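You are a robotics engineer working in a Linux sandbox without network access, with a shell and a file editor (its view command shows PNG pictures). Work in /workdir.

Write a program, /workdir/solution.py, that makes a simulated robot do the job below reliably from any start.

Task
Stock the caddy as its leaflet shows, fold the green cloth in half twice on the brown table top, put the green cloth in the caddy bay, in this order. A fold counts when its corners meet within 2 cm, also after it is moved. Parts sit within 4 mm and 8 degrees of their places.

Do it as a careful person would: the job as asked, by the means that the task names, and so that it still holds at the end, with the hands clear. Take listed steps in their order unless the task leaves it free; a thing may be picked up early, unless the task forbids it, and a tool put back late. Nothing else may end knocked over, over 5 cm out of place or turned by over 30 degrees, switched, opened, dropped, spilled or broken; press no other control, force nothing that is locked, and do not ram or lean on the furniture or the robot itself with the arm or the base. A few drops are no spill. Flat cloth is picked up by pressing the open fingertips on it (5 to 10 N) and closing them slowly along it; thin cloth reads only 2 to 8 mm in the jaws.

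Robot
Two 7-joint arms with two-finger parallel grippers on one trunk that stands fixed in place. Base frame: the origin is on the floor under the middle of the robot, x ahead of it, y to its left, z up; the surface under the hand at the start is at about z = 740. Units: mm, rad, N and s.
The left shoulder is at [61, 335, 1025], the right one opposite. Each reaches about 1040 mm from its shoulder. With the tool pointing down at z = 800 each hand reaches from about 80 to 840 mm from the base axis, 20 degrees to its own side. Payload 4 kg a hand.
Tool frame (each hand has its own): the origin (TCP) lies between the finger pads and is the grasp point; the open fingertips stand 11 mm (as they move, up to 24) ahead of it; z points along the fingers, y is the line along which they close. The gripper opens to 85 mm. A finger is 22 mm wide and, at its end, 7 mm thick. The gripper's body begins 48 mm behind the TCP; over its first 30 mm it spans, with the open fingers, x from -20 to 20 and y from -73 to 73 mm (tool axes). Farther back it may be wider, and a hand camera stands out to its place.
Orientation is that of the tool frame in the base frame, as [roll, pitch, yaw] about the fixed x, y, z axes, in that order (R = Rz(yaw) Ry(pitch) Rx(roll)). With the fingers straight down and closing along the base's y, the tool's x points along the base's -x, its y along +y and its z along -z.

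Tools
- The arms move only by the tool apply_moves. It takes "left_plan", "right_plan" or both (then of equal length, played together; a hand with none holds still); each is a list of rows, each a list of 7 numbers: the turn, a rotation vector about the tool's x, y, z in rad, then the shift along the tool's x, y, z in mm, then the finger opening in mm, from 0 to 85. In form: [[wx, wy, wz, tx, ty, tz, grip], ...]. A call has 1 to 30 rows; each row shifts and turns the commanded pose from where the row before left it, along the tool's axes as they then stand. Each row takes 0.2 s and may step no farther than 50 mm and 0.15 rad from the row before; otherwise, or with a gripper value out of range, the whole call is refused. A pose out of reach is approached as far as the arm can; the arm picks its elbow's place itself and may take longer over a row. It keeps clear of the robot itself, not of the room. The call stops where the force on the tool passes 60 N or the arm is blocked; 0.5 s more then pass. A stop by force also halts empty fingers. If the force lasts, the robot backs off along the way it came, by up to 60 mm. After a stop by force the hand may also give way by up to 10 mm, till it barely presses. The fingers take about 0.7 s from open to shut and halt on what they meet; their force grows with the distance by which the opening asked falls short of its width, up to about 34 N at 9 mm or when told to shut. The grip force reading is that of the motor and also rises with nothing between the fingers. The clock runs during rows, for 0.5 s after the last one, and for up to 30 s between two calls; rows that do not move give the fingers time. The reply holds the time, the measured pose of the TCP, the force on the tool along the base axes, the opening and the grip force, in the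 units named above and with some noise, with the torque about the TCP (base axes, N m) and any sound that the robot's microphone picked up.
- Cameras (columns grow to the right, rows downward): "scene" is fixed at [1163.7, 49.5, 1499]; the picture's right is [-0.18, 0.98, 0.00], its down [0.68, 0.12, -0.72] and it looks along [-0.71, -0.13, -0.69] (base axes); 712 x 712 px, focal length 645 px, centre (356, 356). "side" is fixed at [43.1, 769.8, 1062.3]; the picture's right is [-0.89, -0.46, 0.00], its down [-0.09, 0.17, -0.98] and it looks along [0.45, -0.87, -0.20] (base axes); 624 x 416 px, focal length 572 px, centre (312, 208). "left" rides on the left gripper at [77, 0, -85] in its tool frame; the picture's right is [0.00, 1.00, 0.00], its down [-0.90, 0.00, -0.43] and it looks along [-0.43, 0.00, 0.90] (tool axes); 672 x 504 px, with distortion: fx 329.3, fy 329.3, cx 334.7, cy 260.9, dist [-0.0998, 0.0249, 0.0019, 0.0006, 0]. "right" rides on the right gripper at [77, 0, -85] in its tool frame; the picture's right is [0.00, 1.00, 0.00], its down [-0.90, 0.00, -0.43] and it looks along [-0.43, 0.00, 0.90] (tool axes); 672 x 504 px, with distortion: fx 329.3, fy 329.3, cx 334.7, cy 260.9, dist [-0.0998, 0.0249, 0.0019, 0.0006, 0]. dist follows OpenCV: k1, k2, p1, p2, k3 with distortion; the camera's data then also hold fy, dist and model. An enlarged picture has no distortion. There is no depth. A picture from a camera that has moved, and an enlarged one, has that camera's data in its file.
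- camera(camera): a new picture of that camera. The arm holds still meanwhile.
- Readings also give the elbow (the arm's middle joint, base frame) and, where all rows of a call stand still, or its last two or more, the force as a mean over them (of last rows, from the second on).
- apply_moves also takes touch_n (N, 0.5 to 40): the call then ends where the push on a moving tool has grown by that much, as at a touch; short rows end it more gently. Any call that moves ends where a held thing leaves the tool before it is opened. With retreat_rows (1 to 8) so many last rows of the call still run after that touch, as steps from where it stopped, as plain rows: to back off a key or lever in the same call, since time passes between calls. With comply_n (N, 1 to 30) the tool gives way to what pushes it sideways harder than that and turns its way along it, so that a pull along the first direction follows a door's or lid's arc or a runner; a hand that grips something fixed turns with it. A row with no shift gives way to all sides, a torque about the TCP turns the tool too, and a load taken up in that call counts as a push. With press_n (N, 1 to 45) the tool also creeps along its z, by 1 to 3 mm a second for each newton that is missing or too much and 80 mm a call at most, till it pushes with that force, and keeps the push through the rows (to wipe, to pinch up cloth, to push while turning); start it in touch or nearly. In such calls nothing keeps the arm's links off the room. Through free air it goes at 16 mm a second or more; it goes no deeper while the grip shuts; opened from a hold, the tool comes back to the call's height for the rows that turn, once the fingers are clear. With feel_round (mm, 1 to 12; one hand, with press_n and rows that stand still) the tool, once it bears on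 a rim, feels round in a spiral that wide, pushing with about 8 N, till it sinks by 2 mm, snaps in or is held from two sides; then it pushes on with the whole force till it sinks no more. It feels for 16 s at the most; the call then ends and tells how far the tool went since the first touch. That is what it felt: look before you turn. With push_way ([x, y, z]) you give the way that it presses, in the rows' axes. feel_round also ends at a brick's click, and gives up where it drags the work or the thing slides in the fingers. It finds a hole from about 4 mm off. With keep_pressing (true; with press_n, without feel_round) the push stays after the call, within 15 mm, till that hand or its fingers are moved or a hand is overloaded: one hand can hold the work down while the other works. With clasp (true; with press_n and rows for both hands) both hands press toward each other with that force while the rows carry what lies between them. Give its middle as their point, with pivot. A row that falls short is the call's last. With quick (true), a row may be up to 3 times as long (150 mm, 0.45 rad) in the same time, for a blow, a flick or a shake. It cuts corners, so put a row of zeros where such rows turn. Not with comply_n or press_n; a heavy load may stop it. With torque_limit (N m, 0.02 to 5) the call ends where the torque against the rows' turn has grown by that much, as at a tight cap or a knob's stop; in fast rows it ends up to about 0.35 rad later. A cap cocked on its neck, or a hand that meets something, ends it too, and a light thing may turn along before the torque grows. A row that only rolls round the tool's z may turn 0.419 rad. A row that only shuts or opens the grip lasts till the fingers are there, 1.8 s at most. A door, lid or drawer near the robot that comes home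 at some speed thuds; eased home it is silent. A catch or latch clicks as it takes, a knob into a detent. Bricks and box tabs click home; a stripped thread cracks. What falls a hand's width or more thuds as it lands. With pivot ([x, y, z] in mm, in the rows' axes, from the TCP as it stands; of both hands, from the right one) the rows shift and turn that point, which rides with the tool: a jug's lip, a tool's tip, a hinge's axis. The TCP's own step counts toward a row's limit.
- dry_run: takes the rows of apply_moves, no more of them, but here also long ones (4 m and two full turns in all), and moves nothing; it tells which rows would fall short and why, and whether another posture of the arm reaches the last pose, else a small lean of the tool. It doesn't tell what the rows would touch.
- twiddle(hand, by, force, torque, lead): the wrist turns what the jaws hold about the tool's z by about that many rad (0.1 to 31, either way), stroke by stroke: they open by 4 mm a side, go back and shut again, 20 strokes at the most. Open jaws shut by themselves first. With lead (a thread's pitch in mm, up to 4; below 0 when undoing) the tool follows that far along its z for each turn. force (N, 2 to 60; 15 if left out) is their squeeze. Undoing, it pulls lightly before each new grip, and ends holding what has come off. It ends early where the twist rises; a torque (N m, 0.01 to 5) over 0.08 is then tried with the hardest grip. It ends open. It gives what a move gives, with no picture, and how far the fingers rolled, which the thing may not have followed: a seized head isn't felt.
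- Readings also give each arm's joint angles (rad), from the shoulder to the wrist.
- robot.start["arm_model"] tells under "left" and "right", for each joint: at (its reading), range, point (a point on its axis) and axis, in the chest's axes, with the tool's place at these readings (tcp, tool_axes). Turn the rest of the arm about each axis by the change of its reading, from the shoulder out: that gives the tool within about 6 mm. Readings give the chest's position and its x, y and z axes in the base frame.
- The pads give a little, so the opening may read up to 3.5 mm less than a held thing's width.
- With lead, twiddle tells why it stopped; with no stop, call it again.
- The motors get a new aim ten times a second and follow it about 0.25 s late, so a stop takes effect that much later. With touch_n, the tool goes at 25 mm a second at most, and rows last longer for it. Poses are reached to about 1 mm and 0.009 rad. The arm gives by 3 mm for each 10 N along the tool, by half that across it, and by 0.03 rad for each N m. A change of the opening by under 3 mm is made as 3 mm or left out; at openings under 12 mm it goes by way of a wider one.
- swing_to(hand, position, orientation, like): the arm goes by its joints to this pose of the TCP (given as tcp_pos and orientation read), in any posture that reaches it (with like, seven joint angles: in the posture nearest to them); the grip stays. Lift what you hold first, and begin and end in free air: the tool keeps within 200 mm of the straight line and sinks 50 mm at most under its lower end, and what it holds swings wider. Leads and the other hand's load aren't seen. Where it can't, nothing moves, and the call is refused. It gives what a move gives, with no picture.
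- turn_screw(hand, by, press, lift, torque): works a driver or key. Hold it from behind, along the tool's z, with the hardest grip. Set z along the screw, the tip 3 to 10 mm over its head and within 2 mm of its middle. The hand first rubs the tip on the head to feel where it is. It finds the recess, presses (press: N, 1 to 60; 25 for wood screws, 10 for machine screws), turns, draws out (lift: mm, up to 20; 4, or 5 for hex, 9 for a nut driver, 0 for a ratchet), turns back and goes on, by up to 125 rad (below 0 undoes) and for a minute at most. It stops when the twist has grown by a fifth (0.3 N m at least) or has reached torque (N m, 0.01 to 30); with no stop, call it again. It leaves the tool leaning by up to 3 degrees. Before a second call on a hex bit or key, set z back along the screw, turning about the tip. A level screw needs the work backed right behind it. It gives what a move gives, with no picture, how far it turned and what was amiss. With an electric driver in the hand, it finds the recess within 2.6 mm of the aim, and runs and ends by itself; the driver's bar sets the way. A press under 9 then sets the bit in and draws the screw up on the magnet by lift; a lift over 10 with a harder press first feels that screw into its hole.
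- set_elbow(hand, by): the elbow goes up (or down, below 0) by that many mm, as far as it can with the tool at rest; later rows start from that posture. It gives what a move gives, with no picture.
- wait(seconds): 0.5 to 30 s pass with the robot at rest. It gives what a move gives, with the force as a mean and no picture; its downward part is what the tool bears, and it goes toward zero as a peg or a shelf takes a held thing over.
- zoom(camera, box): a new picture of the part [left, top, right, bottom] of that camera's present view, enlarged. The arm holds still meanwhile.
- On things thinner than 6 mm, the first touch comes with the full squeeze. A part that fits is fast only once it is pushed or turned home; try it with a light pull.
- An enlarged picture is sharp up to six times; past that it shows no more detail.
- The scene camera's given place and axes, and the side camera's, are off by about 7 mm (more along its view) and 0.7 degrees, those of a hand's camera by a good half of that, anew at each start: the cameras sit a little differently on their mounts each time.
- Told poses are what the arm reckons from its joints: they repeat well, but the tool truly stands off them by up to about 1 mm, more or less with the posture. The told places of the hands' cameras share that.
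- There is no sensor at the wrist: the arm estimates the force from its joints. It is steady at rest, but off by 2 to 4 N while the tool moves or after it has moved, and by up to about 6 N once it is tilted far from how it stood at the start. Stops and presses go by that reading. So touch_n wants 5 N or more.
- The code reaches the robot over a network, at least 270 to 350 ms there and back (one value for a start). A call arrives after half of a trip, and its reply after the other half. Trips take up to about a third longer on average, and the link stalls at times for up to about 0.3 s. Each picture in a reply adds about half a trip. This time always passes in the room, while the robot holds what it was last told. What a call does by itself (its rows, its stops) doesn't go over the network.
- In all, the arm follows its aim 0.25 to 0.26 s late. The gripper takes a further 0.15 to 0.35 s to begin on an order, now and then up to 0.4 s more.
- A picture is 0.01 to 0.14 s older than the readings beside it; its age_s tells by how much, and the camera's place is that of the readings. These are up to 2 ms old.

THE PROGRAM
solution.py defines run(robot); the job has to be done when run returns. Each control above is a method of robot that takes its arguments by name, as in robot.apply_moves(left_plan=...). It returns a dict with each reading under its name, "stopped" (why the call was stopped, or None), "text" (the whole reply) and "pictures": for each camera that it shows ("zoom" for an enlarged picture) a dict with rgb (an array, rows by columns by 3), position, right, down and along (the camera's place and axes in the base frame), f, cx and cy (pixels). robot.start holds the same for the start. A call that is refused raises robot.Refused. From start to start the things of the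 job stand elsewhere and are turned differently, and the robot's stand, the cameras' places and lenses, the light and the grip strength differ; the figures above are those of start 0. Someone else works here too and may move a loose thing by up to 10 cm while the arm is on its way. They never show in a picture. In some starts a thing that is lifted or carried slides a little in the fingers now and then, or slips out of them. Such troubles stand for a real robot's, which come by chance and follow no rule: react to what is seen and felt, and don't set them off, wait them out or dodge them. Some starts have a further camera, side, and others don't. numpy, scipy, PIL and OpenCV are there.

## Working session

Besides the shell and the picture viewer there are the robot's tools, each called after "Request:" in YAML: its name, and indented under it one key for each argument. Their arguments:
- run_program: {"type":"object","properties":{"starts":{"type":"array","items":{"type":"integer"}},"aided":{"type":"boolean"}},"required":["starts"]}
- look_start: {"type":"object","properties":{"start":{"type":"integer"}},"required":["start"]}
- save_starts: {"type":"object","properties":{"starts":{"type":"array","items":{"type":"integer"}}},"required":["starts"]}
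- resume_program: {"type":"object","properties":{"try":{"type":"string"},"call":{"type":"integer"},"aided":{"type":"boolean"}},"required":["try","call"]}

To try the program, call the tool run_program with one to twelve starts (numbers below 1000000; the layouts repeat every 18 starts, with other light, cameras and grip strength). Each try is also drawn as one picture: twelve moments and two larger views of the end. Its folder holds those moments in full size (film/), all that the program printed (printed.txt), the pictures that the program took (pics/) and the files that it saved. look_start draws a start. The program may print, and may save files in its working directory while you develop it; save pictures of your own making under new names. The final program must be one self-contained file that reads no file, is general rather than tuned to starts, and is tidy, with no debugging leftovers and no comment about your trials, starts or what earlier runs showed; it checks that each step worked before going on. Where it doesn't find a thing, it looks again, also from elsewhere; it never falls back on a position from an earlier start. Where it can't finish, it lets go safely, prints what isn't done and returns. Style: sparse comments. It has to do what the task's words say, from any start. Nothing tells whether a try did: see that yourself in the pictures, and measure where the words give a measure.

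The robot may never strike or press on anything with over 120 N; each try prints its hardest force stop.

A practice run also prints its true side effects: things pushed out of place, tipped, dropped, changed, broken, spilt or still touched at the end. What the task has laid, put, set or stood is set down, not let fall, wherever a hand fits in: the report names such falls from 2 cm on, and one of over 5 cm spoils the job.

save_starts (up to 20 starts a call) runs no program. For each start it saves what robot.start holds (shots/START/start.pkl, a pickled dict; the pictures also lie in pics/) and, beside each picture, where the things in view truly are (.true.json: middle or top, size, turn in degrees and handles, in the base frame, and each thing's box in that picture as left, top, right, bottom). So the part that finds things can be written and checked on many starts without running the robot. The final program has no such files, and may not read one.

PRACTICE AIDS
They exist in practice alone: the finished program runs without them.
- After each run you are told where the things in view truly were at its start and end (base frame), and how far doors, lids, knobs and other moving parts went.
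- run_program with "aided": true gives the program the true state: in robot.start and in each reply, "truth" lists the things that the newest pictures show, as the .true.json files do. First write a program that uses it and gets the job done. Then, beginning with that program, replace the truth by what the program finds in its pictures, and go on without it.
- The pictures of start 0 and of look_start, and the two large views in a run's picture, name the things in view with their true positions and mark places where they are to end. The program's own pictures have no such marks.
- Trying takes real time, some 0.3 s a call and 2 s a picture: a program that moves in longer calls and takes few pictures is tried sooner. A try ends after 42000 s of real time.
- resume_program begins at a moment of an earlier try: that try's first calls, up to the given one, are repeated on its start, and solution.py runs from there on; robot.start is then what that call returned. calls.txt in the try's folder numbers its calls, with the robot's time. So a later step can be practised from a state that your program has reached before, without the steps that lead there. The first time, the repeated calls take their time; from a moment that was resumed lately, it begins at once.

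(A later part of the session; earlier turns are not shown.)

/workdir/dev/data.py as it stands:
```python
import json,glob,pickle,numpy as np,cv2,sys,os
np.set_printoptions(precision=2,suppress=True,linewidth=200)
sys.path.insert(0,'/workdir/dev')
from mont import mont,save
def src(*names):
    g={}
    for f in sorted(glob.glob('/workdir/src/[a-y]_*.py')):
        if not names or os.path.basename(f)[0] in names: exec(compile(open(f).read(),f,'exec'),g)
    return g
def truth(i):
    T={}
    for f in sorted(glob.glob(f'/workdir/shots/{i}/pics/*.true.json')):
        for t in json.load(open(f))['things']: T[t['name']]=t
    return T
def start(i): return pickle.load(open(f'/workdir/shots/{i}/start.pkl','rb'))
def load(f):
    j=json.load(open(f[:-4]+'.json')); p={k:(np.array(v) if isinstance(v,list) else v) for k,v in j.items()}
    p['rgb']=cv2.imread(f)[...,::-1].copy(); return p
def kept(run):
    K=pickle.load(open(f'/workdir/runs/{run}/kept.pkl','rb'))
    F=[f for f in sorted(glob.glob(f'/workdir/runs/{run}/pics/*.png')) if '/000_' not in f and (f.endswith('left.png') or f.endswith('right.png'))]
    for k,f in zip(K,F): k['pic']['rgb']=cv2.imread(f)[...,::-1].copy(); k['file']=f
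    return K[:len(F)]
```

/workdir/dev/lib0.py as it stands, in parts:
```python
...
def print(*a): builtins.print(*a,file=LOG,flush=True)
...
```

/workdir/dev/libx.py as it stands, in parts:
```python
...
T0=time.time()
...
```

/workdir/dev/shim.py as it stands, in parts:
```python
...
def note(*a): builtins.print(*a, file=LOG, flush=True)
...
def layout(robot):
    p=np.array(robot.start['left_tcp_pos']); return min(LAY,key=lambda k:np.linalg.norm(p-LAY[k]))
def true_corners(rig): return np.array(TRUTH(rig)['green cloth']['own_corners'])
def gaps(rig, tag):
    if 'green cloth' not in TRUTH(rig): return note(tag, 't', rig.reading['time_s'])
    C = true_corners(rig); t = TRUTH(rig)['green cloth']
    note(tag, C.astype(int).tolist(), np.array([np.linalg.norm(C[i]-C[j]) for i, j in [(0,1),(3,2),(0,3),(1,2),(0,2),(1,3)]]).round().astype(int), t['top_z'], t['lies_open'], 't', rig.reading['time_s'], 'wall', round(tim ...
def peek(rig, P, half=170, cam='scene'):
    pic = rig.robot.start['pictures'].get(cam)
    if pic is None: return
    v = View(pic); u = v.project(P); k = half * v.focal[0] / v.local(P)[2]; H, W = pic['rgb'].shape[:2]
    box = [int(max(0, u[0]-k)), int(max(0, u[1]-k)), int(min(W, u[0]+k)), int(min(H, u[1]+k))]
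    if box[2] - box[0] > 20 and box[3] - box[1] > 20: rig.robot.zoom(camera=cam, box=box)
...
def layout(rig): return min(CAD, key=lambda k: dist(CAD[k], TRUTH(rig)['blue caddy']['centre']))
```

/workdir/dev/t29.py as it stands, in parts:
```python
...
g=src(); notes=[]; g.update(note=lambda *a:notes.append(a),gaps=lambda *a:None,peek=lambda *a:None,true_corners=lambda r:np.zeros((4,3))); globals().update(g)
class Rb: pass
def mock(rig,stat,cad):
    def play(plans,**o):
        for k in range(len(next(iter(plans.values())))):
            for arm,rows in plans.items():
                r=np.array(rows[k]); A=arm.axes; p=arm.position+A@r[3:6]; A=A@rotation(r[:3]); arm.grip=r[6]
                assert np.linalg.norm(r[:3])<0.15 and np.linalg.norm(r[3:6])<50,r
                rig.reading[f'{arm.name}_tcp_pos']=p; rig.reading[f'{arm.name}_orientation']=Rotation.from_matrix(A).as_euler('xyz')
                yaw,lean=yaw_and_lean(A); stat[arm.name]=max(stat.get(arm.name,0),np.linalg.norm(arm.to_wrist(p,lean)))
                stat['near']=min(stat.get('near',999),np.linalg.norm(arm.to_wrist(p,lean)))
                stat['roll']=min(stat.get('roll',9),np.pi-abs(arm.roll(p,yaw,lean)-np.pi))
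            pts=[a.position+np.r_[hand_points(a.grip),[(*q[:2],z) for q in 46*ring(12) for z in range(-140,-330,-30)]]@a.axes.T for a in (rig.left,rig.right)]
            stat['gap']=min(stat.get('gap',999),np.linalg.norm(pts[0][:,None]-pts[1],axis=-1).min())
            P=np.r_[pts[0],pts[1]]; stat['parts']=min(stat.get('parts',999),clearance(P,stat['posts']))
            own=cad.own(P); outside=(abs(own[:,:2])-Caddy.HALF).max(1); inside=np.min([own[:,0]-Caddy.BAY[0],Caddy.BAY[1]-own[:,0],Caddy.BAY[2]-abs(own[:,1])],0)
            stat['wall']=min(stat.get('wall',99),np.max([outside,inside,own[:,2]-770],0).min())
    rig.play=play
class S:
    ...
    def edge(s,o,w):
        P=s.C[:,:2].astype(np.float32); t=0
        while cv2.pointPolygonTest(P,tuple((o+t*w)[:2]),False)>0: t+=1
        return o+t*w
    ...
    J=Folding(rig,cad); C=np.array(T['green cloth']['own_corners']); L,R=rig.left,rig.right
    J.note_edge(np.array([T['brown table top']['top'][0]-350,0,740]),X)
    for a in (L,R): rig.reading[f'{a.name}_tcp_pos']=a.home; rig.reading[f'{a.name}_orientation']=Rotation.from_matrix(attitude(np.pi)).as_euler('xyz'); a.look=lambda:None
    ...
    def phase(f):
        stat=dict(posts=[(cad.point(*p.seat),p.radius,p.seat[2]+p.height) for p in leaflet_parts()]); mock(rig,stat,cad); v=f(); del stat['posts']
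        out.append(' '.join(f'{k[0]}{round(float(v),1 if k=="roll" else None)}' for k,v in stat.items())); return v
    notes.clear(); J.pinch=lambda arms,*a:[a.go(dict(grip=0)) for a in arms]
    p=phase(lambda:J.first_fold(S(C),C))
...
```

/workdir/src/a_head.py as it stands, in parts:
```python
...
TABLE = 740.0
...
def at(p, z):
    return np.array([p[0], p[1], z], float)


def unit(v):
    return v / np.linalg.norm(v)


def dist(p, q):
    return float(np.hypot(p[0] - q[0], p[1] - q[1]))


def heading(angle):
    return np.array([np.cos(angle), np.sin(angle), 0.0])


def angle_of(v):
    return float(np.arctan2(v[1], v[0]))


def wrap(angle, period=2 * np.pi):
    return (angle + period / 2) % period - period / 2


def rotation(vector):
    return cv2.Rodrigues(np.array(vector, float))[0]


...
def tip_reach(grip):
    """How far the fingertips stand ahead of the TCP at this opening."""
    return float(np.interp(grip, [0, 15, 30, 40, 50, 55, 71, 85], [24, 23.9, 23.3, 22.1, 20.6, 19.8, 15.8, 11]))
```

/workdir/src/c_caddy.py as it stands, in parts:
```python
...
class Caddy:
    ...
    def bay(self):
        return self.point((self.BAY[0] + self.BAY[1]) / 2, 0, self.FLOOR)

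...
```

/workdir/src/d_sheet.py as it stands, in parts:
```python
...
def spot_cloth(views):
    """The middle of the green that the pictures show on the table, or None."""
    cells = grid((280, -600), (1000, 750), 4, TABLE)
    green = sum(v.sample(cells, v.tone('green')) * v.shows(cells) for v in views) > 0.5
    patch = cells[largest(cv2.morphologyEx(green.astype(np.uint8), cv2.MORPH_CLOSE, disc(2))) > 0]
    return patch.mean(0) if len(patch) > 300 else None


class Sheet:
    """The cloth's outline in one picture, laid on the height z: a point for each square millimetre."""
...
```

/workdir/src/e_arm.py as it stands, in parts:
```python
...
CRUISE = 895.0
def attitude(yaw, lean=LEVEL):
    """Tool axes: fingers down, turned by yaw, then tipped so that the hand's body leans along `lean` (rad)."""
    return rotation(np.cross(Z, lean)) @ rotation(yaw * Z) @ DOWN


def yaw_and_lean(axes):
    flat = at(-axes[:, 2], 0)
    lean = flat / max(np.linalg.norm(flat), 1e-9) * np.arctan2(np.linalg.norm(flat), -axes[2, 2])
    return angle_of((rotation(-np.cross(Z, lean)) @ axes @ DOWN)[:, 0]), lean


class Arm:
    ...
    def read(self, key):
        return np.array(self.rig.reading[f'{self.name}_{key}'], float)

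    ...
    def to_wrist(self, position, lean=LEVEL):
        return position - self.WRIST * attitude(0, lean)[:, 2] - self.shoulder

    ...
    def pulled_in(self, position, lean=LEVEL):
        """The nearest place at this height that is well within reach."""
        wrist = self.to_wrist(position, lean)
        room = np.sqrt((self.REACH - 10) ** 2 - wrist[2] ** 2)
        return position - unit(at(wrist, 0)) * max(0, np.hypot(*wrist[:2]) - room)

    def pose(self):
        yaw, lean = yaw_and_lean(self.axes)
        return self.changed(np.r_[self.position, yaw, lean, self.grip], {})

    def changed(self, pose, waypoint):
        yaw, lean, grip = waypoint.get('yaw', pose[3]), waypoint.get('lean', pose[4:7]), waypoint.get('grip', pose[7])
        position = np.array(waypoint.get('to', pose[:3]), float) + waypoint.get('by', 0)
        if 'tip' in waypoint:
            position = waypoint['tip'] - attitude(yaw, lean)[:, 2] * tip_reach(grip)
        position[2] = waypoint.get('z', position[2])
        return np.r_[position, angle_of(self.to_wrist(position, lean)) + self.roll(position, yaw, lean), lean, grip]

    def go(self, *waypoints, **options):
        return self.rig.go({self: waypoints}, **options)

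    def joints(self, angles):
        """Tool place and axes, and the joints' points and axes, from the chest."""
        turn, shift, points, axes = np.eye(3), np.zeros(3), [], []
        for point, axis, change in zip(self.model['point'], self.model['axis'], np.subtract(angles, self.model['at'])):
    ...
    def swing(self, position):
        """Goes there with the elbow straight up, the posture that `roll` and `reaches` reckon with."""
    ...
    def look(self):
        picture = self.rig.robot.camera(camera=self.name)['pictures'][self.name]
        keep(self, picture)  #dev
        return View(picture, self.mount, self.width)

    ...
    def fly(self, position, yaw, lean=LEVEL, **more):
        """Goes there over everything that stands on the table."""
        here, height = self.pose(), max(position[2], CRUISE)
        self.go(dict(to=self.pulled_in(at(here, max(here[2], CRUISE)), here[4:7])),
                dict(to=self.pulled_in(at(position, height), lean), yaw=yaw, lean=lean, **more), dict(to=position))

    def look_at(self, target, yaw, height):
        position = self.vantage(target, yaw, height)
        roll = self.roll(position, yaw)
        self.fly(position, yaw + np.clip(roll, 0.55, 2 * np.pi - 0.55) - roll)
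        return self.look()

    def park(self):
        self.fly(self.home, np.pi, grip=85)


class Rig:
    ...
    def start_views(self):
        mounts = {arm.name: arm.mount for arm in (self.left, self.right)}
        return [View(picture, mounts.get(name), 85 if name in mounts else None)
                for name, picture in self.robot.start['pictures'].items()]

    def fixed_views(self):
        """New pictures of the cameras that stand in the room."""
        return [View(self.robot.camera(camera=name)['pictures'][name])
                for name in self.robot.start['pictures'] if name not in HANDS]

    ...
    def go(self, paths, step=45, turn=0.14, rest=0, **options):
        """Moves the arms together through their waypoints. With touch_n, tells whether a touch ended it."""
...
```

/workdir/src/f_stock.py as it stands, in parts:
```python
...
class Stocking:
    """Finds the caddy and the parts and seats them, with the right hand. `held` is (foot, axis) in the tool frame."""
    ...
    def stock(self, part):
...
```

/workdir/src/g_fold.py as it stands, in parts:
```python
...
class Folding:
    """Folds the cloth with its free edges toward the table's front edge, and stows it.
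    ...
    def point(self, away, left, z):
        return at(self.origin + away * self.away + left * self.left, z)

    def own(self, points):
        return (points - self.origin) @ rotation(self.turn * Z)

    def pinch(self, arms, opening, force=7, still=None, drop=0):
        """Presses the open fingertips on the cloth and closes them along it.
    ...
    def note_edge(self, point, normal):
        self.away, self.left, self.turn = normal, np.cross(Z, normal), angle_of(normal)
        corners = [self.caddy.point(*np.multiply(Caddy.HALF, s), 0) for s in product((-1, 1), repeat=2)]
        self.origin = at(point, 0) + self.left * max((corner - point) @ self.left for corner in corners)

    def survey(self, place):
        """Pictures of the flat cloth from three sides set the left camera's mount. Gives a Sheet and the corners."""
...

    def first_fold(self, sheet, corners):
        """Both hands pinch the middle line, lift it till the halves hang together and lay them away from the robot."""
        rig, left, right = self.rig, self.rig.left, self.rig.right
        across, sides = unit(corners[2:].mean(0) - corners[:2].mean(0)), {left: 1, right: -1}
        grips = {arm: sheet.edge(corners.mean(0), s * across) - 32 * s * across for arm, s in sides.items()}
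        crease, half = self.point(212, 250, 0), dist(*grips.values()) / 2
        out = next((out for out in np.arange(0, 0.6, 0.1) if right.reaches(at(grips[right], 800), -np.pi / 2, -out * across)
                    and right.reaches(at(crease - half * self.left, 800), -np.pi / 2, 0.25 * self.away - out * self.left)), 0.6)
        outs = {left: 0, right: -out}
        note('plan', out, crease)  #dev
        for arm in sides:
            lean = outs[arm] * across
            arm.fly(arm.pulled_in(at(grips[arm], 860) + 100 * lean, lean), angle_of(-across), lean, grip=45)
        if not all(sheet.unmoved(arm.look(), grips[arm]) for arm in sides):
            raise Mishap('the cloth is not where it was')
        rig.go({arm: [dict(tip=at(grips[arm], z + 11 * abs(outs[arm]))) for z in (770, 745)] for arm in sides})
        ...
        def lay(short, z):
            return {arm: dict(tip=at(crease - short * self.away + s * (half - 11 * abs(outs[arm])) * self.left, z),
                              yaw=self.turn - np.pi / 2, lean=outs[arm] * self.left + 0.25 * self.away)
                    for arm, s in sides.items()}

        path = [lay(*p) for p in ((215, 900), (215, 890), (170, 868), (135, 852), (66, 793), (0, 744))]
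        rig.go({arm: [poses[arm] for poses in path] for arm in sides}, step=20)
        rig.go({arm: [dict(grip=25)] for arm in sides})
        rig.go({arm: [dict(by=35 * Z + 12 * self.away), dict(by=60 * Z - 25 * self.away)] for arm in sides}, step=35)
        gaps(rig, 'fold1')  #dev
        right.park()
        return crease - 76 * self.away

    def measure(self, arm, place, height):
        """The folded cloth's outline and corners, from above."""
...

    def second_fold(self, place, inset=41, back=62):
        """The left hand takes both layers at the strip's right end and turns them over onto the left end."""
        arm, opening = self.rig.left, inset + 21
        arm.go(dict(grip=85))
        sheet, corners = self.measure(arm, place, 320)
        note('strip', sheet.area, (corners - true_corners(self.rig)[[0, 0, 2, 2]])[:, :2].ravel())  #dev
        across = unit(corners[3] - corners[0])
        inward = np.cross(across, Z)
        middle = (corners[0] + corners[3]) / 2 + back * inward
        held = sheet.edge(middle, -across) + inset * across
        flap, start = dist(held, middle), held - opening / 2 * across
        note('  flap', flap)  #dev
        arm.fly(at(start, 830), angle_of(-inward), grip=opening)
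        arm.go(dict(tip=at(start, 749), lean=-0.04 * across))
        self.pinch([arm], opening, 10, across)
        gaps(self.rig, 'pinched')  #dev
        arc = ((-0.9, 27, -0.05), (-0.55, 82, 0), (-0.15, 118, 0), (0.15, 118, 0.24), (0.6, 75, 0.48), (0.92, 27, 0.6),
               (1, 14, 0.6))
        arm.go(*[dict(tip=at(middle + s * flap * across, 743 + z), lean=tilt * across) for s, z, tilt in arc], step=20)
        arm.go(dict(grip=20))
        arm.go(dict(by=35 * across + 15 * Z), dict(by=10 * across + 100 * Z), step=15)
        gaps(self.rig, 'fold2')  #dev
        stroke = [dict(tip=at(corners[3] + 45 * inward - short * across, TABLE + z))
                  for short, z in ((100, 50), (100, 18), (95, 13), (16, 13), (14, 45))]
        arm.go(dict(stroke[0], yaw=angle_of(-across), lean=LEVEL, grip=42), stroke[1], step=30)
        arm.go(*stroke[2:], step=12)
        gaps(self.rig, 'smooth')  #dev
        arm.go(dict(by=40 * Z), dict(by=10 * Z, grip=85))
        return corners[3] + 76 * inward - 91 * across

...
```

```bash
cd /workdir; cp src/g_fold.py dev/g_fold_020.py; python3 - <<'E'
s=open('src/e_arm.py').read()
old=s[s.index("    def pose(self):\n        yaw, lean"):s.index("    def go(self, *waypoints")]
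new='''    def pose(self):
        yaw, lean = yaw_and_lean(self.axes)
        return self.changed(np.r_[self.position, yaw, lean, self.grip], dict(yaw=yaw))

    def changed(self, pose, waypoint):
        """A `yaw` is reached the way round that the last joint allows, `axes` the shortest way."""
        yaw, lean, grip = waypoint.get('yaw', pose[3]), waypoint.get('lean', pose[4:7]), waypoint.get('grip', pose[7])
        if 'axes' in waypoint:
            yaw, lean = yaw_and_lean(waypoint['axes'])
        position = np.array(waypoint.get('to', pose[:3]), float) + waypoint.get('by', 0)
        if 'tip' in waypoint:
            position = waypoint['tip'] - attitude(yaw, lean)[:, 2] * tip_reach(grip)
        position[2] = waypoint.get('z', position[2])
        if 'yaw' in waypoint:
            return np.r_[position, angle_of(self.to_wrist(position, lean)) + self.roll(position, yaw, lean), lean, grip]
        return np.r_[position, pose[3] + wrap(yaw - pose[3]), lean, grip]

'''
s=s.replace(old,new); open('src/e_arm.py','w').write(s)

s=open('src/g_fold.py').read()
s=s.replace('''    def first_fold(self, sheet, corners):''','''    def first_fold(self, sheet, corners, inside=0, slant=0.17):''')
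s=s.replace('''        crease, half = self.point(212, 250, 0), dist(*grips.values()) / 2
''','''        crease, half, turn = self.point(137 + inside, 250 - 137 * slant, 0), dist(*grips.values()) / 2, self.turn - slant
        inward, along = heading(turn), heading(turn + np.pi / 2)
''')
s=s.replace("right.reaches(at(crease - half * self.left, 800), -np.pi / 2, 0.25 * self.away - out * self.left))","right.reaches(at(crease - half * along, 800), -np.pi / 2, 0.25 * inward - out * along))")
s=s.replace('''dict(tip=at(crease - short * self.away + s * (half - 11 * abs(outs[arm])) * self.left, z),
                              yaw=self.turn - np.pi / 2, lean=outs[arm] * self.left + 0.25 * self.away)''','''dict(tip=at(crease - short * inward + s * (half - 11 * abs(outs[arm])) * along, z),
                              yaw=turn - np.pi / 2, lean=outs[arm] * along + 0.25 * inward)''')
s=s.replace("dict(by=35 * Z + 12 * self.away), dict(by=60 * Z - 25 * self.away)","dict(by=35 * Z + 12 * inward), dict(by=60 * Z - 25 * inward)")
s=s.replace("return crease - 76 * self.away","return crease - 61 * inward")
s=s[:s.index("    def second_fold(")]+'''    def edgewise(self, turn, pitch, skew, roll=0):
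        """Axes of a hand that points along `turn` and down by `pitch`, with one finger over the other."""
        return (rotation(turn * Z) @ rotation(pitch * Y) @ rotation(-roll * X) @ rotation(skew * Z)
                @ rotation(-np.pi / 2 * Y) @ attitude(-np.pi / 2))

    def clamp(self, side, turn, skew):
        """The right hand shuts on what stands out over the table's edge there. Gives the fingertips' place."""
        arm, axes = self.rig.right, self.edgewise(turn, 0.45, skew)
        tip = self.point(-1 - 11 * abs(axes[:, 0] @ self.away), side, 745.5)
        arm.fly(at(tip - 30 * self.away, CRUISE), turn - np.pi / 2, grip=60)
        back = tip - 50 * axes[:, 2]
        arm.go(dict(tip=back + 40 * Z, axes=self.edgewise(turn, 0.85, skew)), dict(tip=back, axes=axes))
        arm.look()  #dev
        arm.go(dict(tip=tip - 5 * axes[:, 2]), step=15)
        arm.go(dict(grip=30), dict(grip=18), dict(grip=0), rest=4)
        note('  jaws', arm.width, arm.read('finger_force'), arm.read('contact_force'), arm.position + 24 * arm.axes[:, 2] - tip, arm.read('joint angles'), self.own(true_corners(self.rig))[:, :2].ravel(), self.own(tip))  #dev
        gaps(self.rig, 'clamped'); arm.look()  #dev
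        return tip

    def second_fold(self, place, helped=True, back=108, inset=41):
        """The right hand holds the strip's two right corners, the left its end, and they turn it over onto the left end."""
        rig, left, right = self.rig, self.rig.left, self.rig.right
        left.go(dict(grip=85))
        sheet, corners = self.measure(left, place, 320)
        note('strip', sheet.area, (corners - true_corners(self.rig)[[0, 0, 2, 2]])[:, :2].ravel())  #dev
        across, middle = unit(corners[3] - corners[0]), (corners[0] + corners[3]) / 2
        inward, skew = np.cross(across, Z), -0.42
        held = sheet.edge(middle + back * inward, -across) + inset * across
        start, turn = held - (inset + 21) / 2 * across, angle_of(inward)
        left.fly(at(start + 60 * inward, 930), turn + np.pi, grip=inset + 21)
        tip = self.clamp(self.own(corners[0])[1] + 24, turn, skew)
        if helped:
            left.go(dict(to=at(start, 830)), dict(tip=at(start, 749), lean=-0.04 * across))
            self.pinch([left], inset + 21, 10, across)
            gaps(rig, 'pinched')  #dev
        arc = ((-0.9, 27, -0.05), (-0.55, 82, 0), (-0.15, 118, 0), (0.15, 118, 0.24), (0.6, 75, 0.48), (0.92, 27, 0.6),
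               (1, 14, 0.6))
        reaches = {left: (middle - held) @ across, right: (middle - tip) @ across}
        paths = {left: [dict(tip=at(held + (1 + s) * reaches[left] * across, 743 + z), lean=tilt * across) for s, z, tilt in arc],
                 right: [dict(tip=at(tip + (1 + s) * reaches[right] * across, 745 + 1.12 * z),
                              axes=self.edgewise(turn, 0.45, skew, roll))
                         for (s, z, _), roll in zip(arc, (0.25, 0.9, 1.5, 2.0, 2.6, 3.0, np.pi))]}
        if not helped:
            del paths[left]
        rig.go({arm: path[:4] for arm, path in paths.items()}, step=20)
        gaps(rig, 'top'); peek(rig, at(middle + 70 * inward, 790), 220)  #dev
        rig.go({arm: path[4:] for arm, path in paths.items()}, step=20)
        gaps(rig, 'down')  #dev
        if helped:
            left.go(dict(grip=20))
            left.go(dict(by=35 * across + 15 * Z), dict(by=10 * across + 100 * Z), step=15)
            gaps(rig, 'leftoff')  #dev
        right.look()  #dev
        right.go(dict(grip=16, by=2 * Z), rest=2)
        right.go(dict(by=-38 * right.axes[:, 2]), step=10)
        gaps(rig, 'fold2'); right.look()  #dev
        up = self.point(-50, self.own(middle)[1] + 60, 880)
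        right.go(dict(by=60 * Z - 15 * self.away), *[dict(tip=up, axes=self.edgewise(turn, 0.45 + 0.2 * k, 0, np.pi * (1 - k / 4))) for k in (1, 2, 3, 4)])
        right.park()
        left.go(dict(grip=85))
        return corners[3] + 76 * inward - 91 * across

    def slide(self, place, how, overhang=29):
        """Brings the pile's free edges out over the table's edge."""
        arm = self.rig.left
        sheet, corners = self.measure(arm, place, 300)
        note('pile', sheet.area, self.own(corners)[:, :2].ravel())  #dev
        turn = self.turn + wrap(sheet.turn() - self.turn, np.pi / 2)
        inward, along = heading(turn), heading(turn + np.pi / 2)
        way = self.own(corners[3] - 30 * along)[0] + overhang
        if way < 6:
            return sheet.centre
        pivot = sheet.edge(sheet.centre, -inward)
        turning, shift = rotation((self.turn - turn) * Z), -(self.own(pivot)[0] + overhang) * self.away
        if how == 0:
            start = np.mean([sheet.edge(sheet.centre + s * 46 * along, inward) for s in (-1, 1)], 0) + 11 * inward
        else:
            start = pivot + 46 * inward
        end = pivot + shift + turning @ (start - pivot)
        lead = 14 * inward * (how == 0)
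        arm.fly(at(start + lead, 830), turn + np.pi, grip=85)
        arm.go(dict(tip=at(start + lead, 744 if how == 0 else 752)))
        force = (3, 4, 8)[how]
        self.rig.play({arm: [[0] * 6 + [85]] * 3}, press_n=force)
        z = arm.position[2]
        note('  slide', how, way, shift, 'z', z, arm.read('contact_force'))  #dev
        gaps(self.rig, 'pressed')  #dev
        arm.go(dict(to=at(start, z)), dict(to=at(end, z), yaw=self.turn + np.pi), step=6, turn=0.03, press_n=force)
        note('  slid', arm.position - at(end, z), arm.read('contact_force'))  #dev
        self.rig.play({arm: [[0, 0, 0, 0, 0, -force, 85]]})
        arm.go(dict(by=lead + 3 * Z), dict(by=60 * Z), step=20)
        gaps(self.rig, 'pushed')  #dev
        return sheet.centre + shift

    def stow(self, place, inset=30, lay=0):
        """The right hand takes all four corners, lets the pile hang, turns it along the bay and lays it in."""
        rig, arm = self.rig, self.rig.right
        sheet = Sheet(arm.look_at(place - 40 * self.away, self.turn - np.pi / 2, 280), place, TABLE + 4)
        side = self.own(sheet.edge(self.point(15, self.own(sheet.centre)[1], TABLE + 4), self.left))[1] - inset
        aside, length = 91 - inset, 127
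        note('  pile', sheet.area, self.own(sheet.centre), 'overhang', self.own(sheet.edge(self.point(50, side, 744), -self.away))[0])  #dev
        skew = np.arcsin(max(self.point(0, side, 0)[1] - 170, (self.caddy.bay[0] + aside - 650), 0) / 334)
        self.clamp(side, self.turn, skew)

        def hold(tip, tilt, turn=self.turn):
            return dict(tip=tip, axes=self.edgewise(turn, np.pi / 2 - tilt, skew))

        arm.go(*[hold(self.point(length * (1 - np.cos(a)) * 0.9, side, 746 + (length + 5) * np.sin(a)), min(1.65 - a, 1.1))
                 for a in np.linspace(0.2, 1.5, 6)], step=20)
        along = wrap(self.caddy.pose[2], np.pi)
        across = heading(along + np.pi / 2)

        def over_bay(left, z, tilt, share=1):
            return hold(self.caddy.bay + share * aside * heading(along) + left * across + z * Z, tilt, along - np.pi / 2)

        top = 215
        start, entry = self.point(0.85 * length, side, 746 + top), over_bay(170, top, 0.1, 0.3)['tip']
        arm.go(hold(start, 0.1), step=20, rest=3)
        gaps(rig, 'hung')  #dev
        arm.go(*[hold(start + s * (entry - start), 0.1, self.turn + s * (along - np.pi / 2 - self.turn)) for s in (0.33, 0.67, 1)],
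               step=25, turn=0.1, rest=3)
        spy = rig.left.pulled_in(at(entry + 330 * self.left - 60 * self.away, 900), 0.8 * self.left)  #dev
        rig.left.fly(spy, -np.pi / 2, 0.8 * self.left); rig.left.look(); rig.left.park()  #dev
        arm.go(over_bay((-55, -122)[lay], top, 0.1, 0.3), step=25, rest=3)
        gaps(rig, 'over'); note('  own', ((true_corners(rig) - self.caddy.bay) @ rotation(along * Z)).ravel(), arm.width)  #dev
        end = (length - 80, 14, 0.55)
        path = (((-55, 165, 0.1, 0.3), (-80, 150, 0.1, 0.3), (-70, 125, 0.2, 0.5), (-50, 108, 0.3, 0.7),
                 (-15, 85, 0.45, 0.9), (22, 53, 0.55), end),
                ((-122, 160, 0.1, 0.3), (-90, 125, 0.25, 0.5), (-50, 95, 0.45, 0.7), (0, 63, 0.55, 0.9), (53, 32, 0.55), end))[lay]
        arm.go(*[over_bay(*p) for p in path], step=15)
        gaps(rig, 'laid'); note('  force', arm.read('contact_force'))  #dev
        arm.go(dict(grip=22), rest=2)
        arm.go(dict(by=-35 * arm.axes[:, 2]), dict(by=10 * across + 70 * Z), step=12)
        gaps(rig, 'bay')  #dev
'''
open('src/g_fold.py','w').write(s)
s=open('dev/t29.py').read()
s=s[:s.index("    notes.clear(); J.pinch")]+'''    notes.clear(); J.pinch=lambda arms,*a:[a.go(dict(grip=0)) for a in arms]; g['true_corners']=lambda r:np.zeros((4,3))
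    p=phase(lambda:J.first_fold(S(C),C))
    def rect(a,b,c,d,sl): o=J.point(0,250,744); A=rotation(-sl*Z); return [o+A@[x,y,0] for x,y in ((a,c),(b,c),(b,d),(a,d))]
    g['Sheet']=lambda *a:S(rect(0,152,-182,182,.17)); p=phase(lambda:J.second_fold(p))
    def push():
        q=J.slide(p,i%3); L.park(); return q
    S.turn=lambda s:-.17
    g['Sheet']=lambda *a:S(rect(0,152,0,182,.17)); p=phase(push)
    g['Sheet']=lambda *a:S(rect(-27,125,0,182,0)); phase(lambda:J.stow(p,28,i%2))
    print(i,'out',round(notes[0][1],1),' | '.join(out))
'''
s=s.replace("stat['roll']=min(stat.get('roll',9),np.pi-abs(arm.roll(p,yaw,lean)-np.pi))","stat['roll']=min(stat.get('roll',9),np.pi-abs(arm.roll(p,yaw,lean)-np.pi)) if np.linalg.norm(lean)<.7 else stat.get('roll',9); stat['base']=min(stat.get('base',999),dist(rig.right.to_wrist(p,lean)+rig.right.shoulder,rig.left.shoulder)) if arm is rig.right else stat.get('base',999)")
s=s.replace("    rig.play=play","            stat['table']=min(stat.get('table',99),np.maximum(P[:,2]-740,FRONT-P[:,0]).min())\n    rig.play=play").replace("    J.note_edge(","    FRONT=T['brown table top']['top'][0]-350; J.note_edge(")
open('dev/t29.py','w').write(s)
E
python3 dev/t29.py
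cat > dev/x7.py <<'E'
LAYS = [0, 1, 2, 4, 5, 6, 8, 9, 11, 13, 14, 15]
def run(robot):
    rig = Rig(robot); L, R = rig.left, rig.right
    k = layout(rig); n = LAYS.index(k)
    f1 = (-29, 0) if n % 4 == 3 else (0, 0.17)
    helped = n // 4 != 1
    st = ((28, 42, 56)[n % 3], n // 2 % 2)
    note('VAR', k, f1, helped, 'slide', n % 4, st)
    try:
        place = spot_cloth(rig.start_views())
        L.swing(L.home)
        job = Stocking(rig); job.survey()
        for p in job.parts: job.stock(p)
        note('stocked t', rig.reading['time_s'], 'wall', round(time.time() - T0))
        R.park()
        job = Folding(rig, job.caddy)
        place = job.first_fold(*job.survey(place), *f1)
        place = job.second_fold(place, helped)
        place = job.slide(place, n % 4 % 3)
        L.park()
        job.stow(place, *st)
        R.go(dict(grip=85)); sheet, C = job.measure(R, job.caddy.bay, 300); note('inbay', sheet.area, job.caddy.own(C)[:, :2].ravel())
    except Exception as e:
        import traceback; note('ERR', repr(e), traceback.format_exc()); rig.fixed_views()
E
```

```text
0 out 0.0 l562 n384 r1.3 b509 g161 p57 w44 t-1 r595 | l673 n358 r1.4 b193 g20 p25 w12 t3 r500 | l546 n441 r2.6 b999 g451 p99 w99 t4 | r668 n417 r2.0 b166 g124 p99 w6 t4 l518
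1 out 0.3 l636 n446 r1.5 b542 g180 p61 w43 t-4 r706 | l673 n400 r1.6 b102 g48 p28 w25 t3 r625 | l579 n403 r2.7 b999 g564 p99 w99 t12 | r742 n440 r2.2 b187 g54 p99 w3 t3 l575
2 out 0.0 l568 n373 r1.2 b527 g162 p99 w50 t-1 r556 | l688 n346 r1.4 b214 g18 p99 w13 t3 r479 | l480 n366 r2.5 b999 g432 p99 w99 t12 | r666 n411 r2.0 b165 g139 p31 w6 t4 l464
3 out 0.0 l595 n409 r1.5 b489 g161 p99 w64 t-1 r617 | l666 n380 r1.5 b131 g33 p99 w37 t3 r565 | l570 n456 r2.7 b999 g512 p99 w99 t4 | r690 n427 r2.1 b167 g90 p48 w6 t4 l465
4 out 0.0 l580 n357 r1.2 b555 g162 p69 w47 t-1 r604 | l712 n323 r1.3 b245 g11 p20 w13 t3 r463 | l497 n387 r2.4 b999 g400 p99 w99 t12 | r645 n409 r1.9 b192 g170 p99 w6 t4 l464
5 out 0.0 l588 n403 r1.6 b458 g161 p57 w51 t-1 r682 | l641 n388 r1.6 b91 g35 p24 w12 t3 r603 | l530 n357 r2.7 b999 g552 p99 w99 t12 | r715 n432 r2.1 b169 g58 p99 w3 t4 l587
6 out 0.0 l571 n366 r1.2 b536 g161 p84 w58 t-1 r563 | l696 n337 r1.3 b225 g17 p35 w27 t3 r468 | l559 n438 r2.5 b999 g418 p99 w99 t4 | r660 n410 r2.0 b172 g150 p99 w6 t4 l463
7 out 0.0 l542 n362 r1.6 b436 g161 p64 w47 t-1 r637 | l614 n374 r1.6 b107 g18 p20 w17 t3 r580 | l481 n315 r2.7 b999 g540 p99 w99 t12 | r686 n421 r2.2 b165 g67 p99 w4 t4 l506
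8 out 0.0 l570 n372 r1.2 b530 g159 p57 w44 t-1 r600 | l691 n344 r1.4 b218 g17 p18 w12 t3 r476 | l482 n369 r2.5 b999 g428 p99 w99 t12 | r664 n411 r2.0 b168 g143 p99 w6 t4 l500
9 out 0.0 l610 n420 r1.2 b540 g156 p57 w48 t-1 r670 | l708 n376 r1.4 b195 g32 p20 w13 t3 r508 | l591 n452 r2.6 b999 g447 p99 w99 t4 | r671 n430 r2.0 b199 g143 p99 w6 t4 l553
10 out 0.0 l563 n385 r1.3 b514 g162 p57 w48 t-1 r603 | l678 n356 r1.4 b200 g19 p21 w17 t3 r493 | l474 n358 r2.5 b999 g446 p99 w99 t12 | r669 n417 r2.0 b165 g129 p99 w6 t4 l496
11 out 0.0 l576 n359 r1.2 b550 g158 p59 w47 t-1 r603 | l707 n326 r1.3 b241 g12 p21 w17 t3 r464 | l493 n382 r2.4 b999 g403 p99 w99 t12 | r648 n410 r1.9 b188 g167 p99 w6 t4 l486
12 out 0.0 l562 n384 r1.3 b509 g156 p51 w50 t-1 r634 | l672 n358 r1.4 b193 g20 p32 w22 t3 r500 | l546 n441 r2.6 b999 g451 p99 w99 t4 | r670 n417 r2.0 b174 g126 p99 w6 t4 l543
13 out 0.0 l623 n394 r1.2 b575 g159 p57 w50 t-1 r635 | l737 n350 r1.3 b237 g25 p20 w13 t3 r469 | l529 n409 r2.5 b999 g405 p99 w99 t12 | r642 n423 r1.9 b237 g183 p99 w6 t4 l547
14 out 0.0 l646 n456 r1.5 b533 g160 p57 w44 t-1 r698 | l711 n396 r1.5 b157 g46 p24 w12 t3 r570 | l564 n422 r2.7 b999 g503 p99 w99 t12 | r690 n441 r2.0 b229 g104 p99 w4 t4 l621
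15 out 0.0 l563 n368 r1.5 b463 g161 p99 w44 t-1 r661 | l635 n370 r1.5 b138 g15 p99 w12 t3 r550 | l526 n434 r2.7 b999 g506 p99 w99 t4 | r665 n420 r2.1 b165 g86 p47 w6 t4 l466
16 out 0.0 l602 n417 r1.4 b516 g157 p67 w55 t-1 r667 | l689 n380 r1.5 b167 g34 p21 w16 t3 r532 | l510 n385 r2.6 b999 g475 p99 w99 t12 | r695 n431 r2.0 b166 g113 p99 w6 t4 l527
17 out 0.0 l581 n356 r1.2 b557 g162 p61 w47 t-1 r562 | l714 n321 r1.3 b248 g10 p20 w17 t3 r463 | l498 n388 r2.4 b999 g397 p99 w99 t12 | r643 n409 r1.9 b195 g173 p99 w6 t4 l483
```

```bash
cd /workdir && ls && ls src dev runs | head -120 && wc -l src/*.py && cat dev/build.sh && cat dev/x7.py
```

```text
__pycache__
dev
pics
runs
shots
solution.py
src
start0
dev:
a.png
ab.py
b.png
build.sh
data.py
e1.py
e2.py
e3.py
e4.py
e5.py
e6.py
e7.py
g_fold_017.py
g_fold_020.py
geo.py
kin.py
left.png
lg.py
lib0.py
libx.py
mont.py
pm.py
pm2.py
right.png
scene0.png
scene1.png
shim.py
t1.py
t10.py
t11.py
t12.py
t13.py
t14.py
t15.py
t16.py
t17.py
t18.py
t19.py
t2.py
t20.py
t21.py
t22.py
t23.py
t24.py
t25.py
t26.py
t27.py
t28.py
t29.py
t3.py
t30.py
t31.py
t32.py
t4.py
t5.py
t6.py
t7.py
t8.py
t9.py
tab.py
x1.py
x2.py
x3.py
x4.py
x5.py
x6.py
x7.py

runs:
002_start16
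003_start6
004_start10
004_start12
004_start6
005_start6
006_start10
006_start12
006_start6
007_start0
007_start10
007_start12
007_start6
007_start7
007_start8
008_start0
008_start10
008_start12
008_start6
008_start7
008_start8
009_start0
009_start10
009_start11
009_start12
009_start13
009_start16
009_start17
009_start2
009_start3
009_start4
009_start6
009_start8
010_start0
010_start10
010_start11
010_start12
010_start13
010_start17
010_start2
010_start3
010_start4
010_start6
010_start8
010_start9
012_start18
012_start19
012_start20
012_start21
012_start22
   60 src/a_head.py
  132 src/b_view.py
  102 src/c_caddy.py
  154 src/d_parts.py
  129 src/d_sheet.py
  191 src/e_arm.py
  374 src/f_stock.py
  239 src/g_fold.py
 1381 total
#!/bin/bash
# build.sh exp.py : dev build
cd /workdir; cat src/[a-y]_*.py dev/shim.py "$@" > solution.py; python3 -m pyflakes solution.py 2>/dev/null | head; python3 -c "compile(open('solution.py').read(),'s','exec')"
LAYS = [0, 1, 2, 4, 5, 6, 8, 9, 11, 13, 14, 15]
def run(robot):
    rig = Rig(robot); L, R = rig.left, rig.right
    k = layout(rig); n = LAYS.index(k)
    f1 = (-29, 0) if n % 4 == 3 else (0, 0.17)
    helped = n // 4 != 1
    st = ((28, 42, 56)[n % 3], n // 2 % 2)
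    note('VAR', k, f1, helped, 'slide', n % 4, st)
    try:
        place = spot_cloth(rig.start_views())
        L.swing(L.home)
        job = Stocking(rig); job.survey()
        for p in job.parts: job.stock(p)
        note('stocked t', rig.reading['time_s'], 'wall', round(time.time() - T0))
        R.park()
        job = Folding(rig, job.caddy)
        place = job.first_fold(*job.survey(place), *f1)
        place = job.second_fold(place, helped)
        place = job.slide(place, n % 4 % 3)
        L.park()
        job.stow(place, *st)
        R.go(dict(grip=85)); sheet, C = job.measure(R, job.caddy.bay, 300); note('inbay', sheet.area, job.caddy.own(C)[:, :2].ravel())
    except Exception as e:
        import traceback; note('ERR', repr(e), traceback.format_exc()); rig.fixed_views()
```

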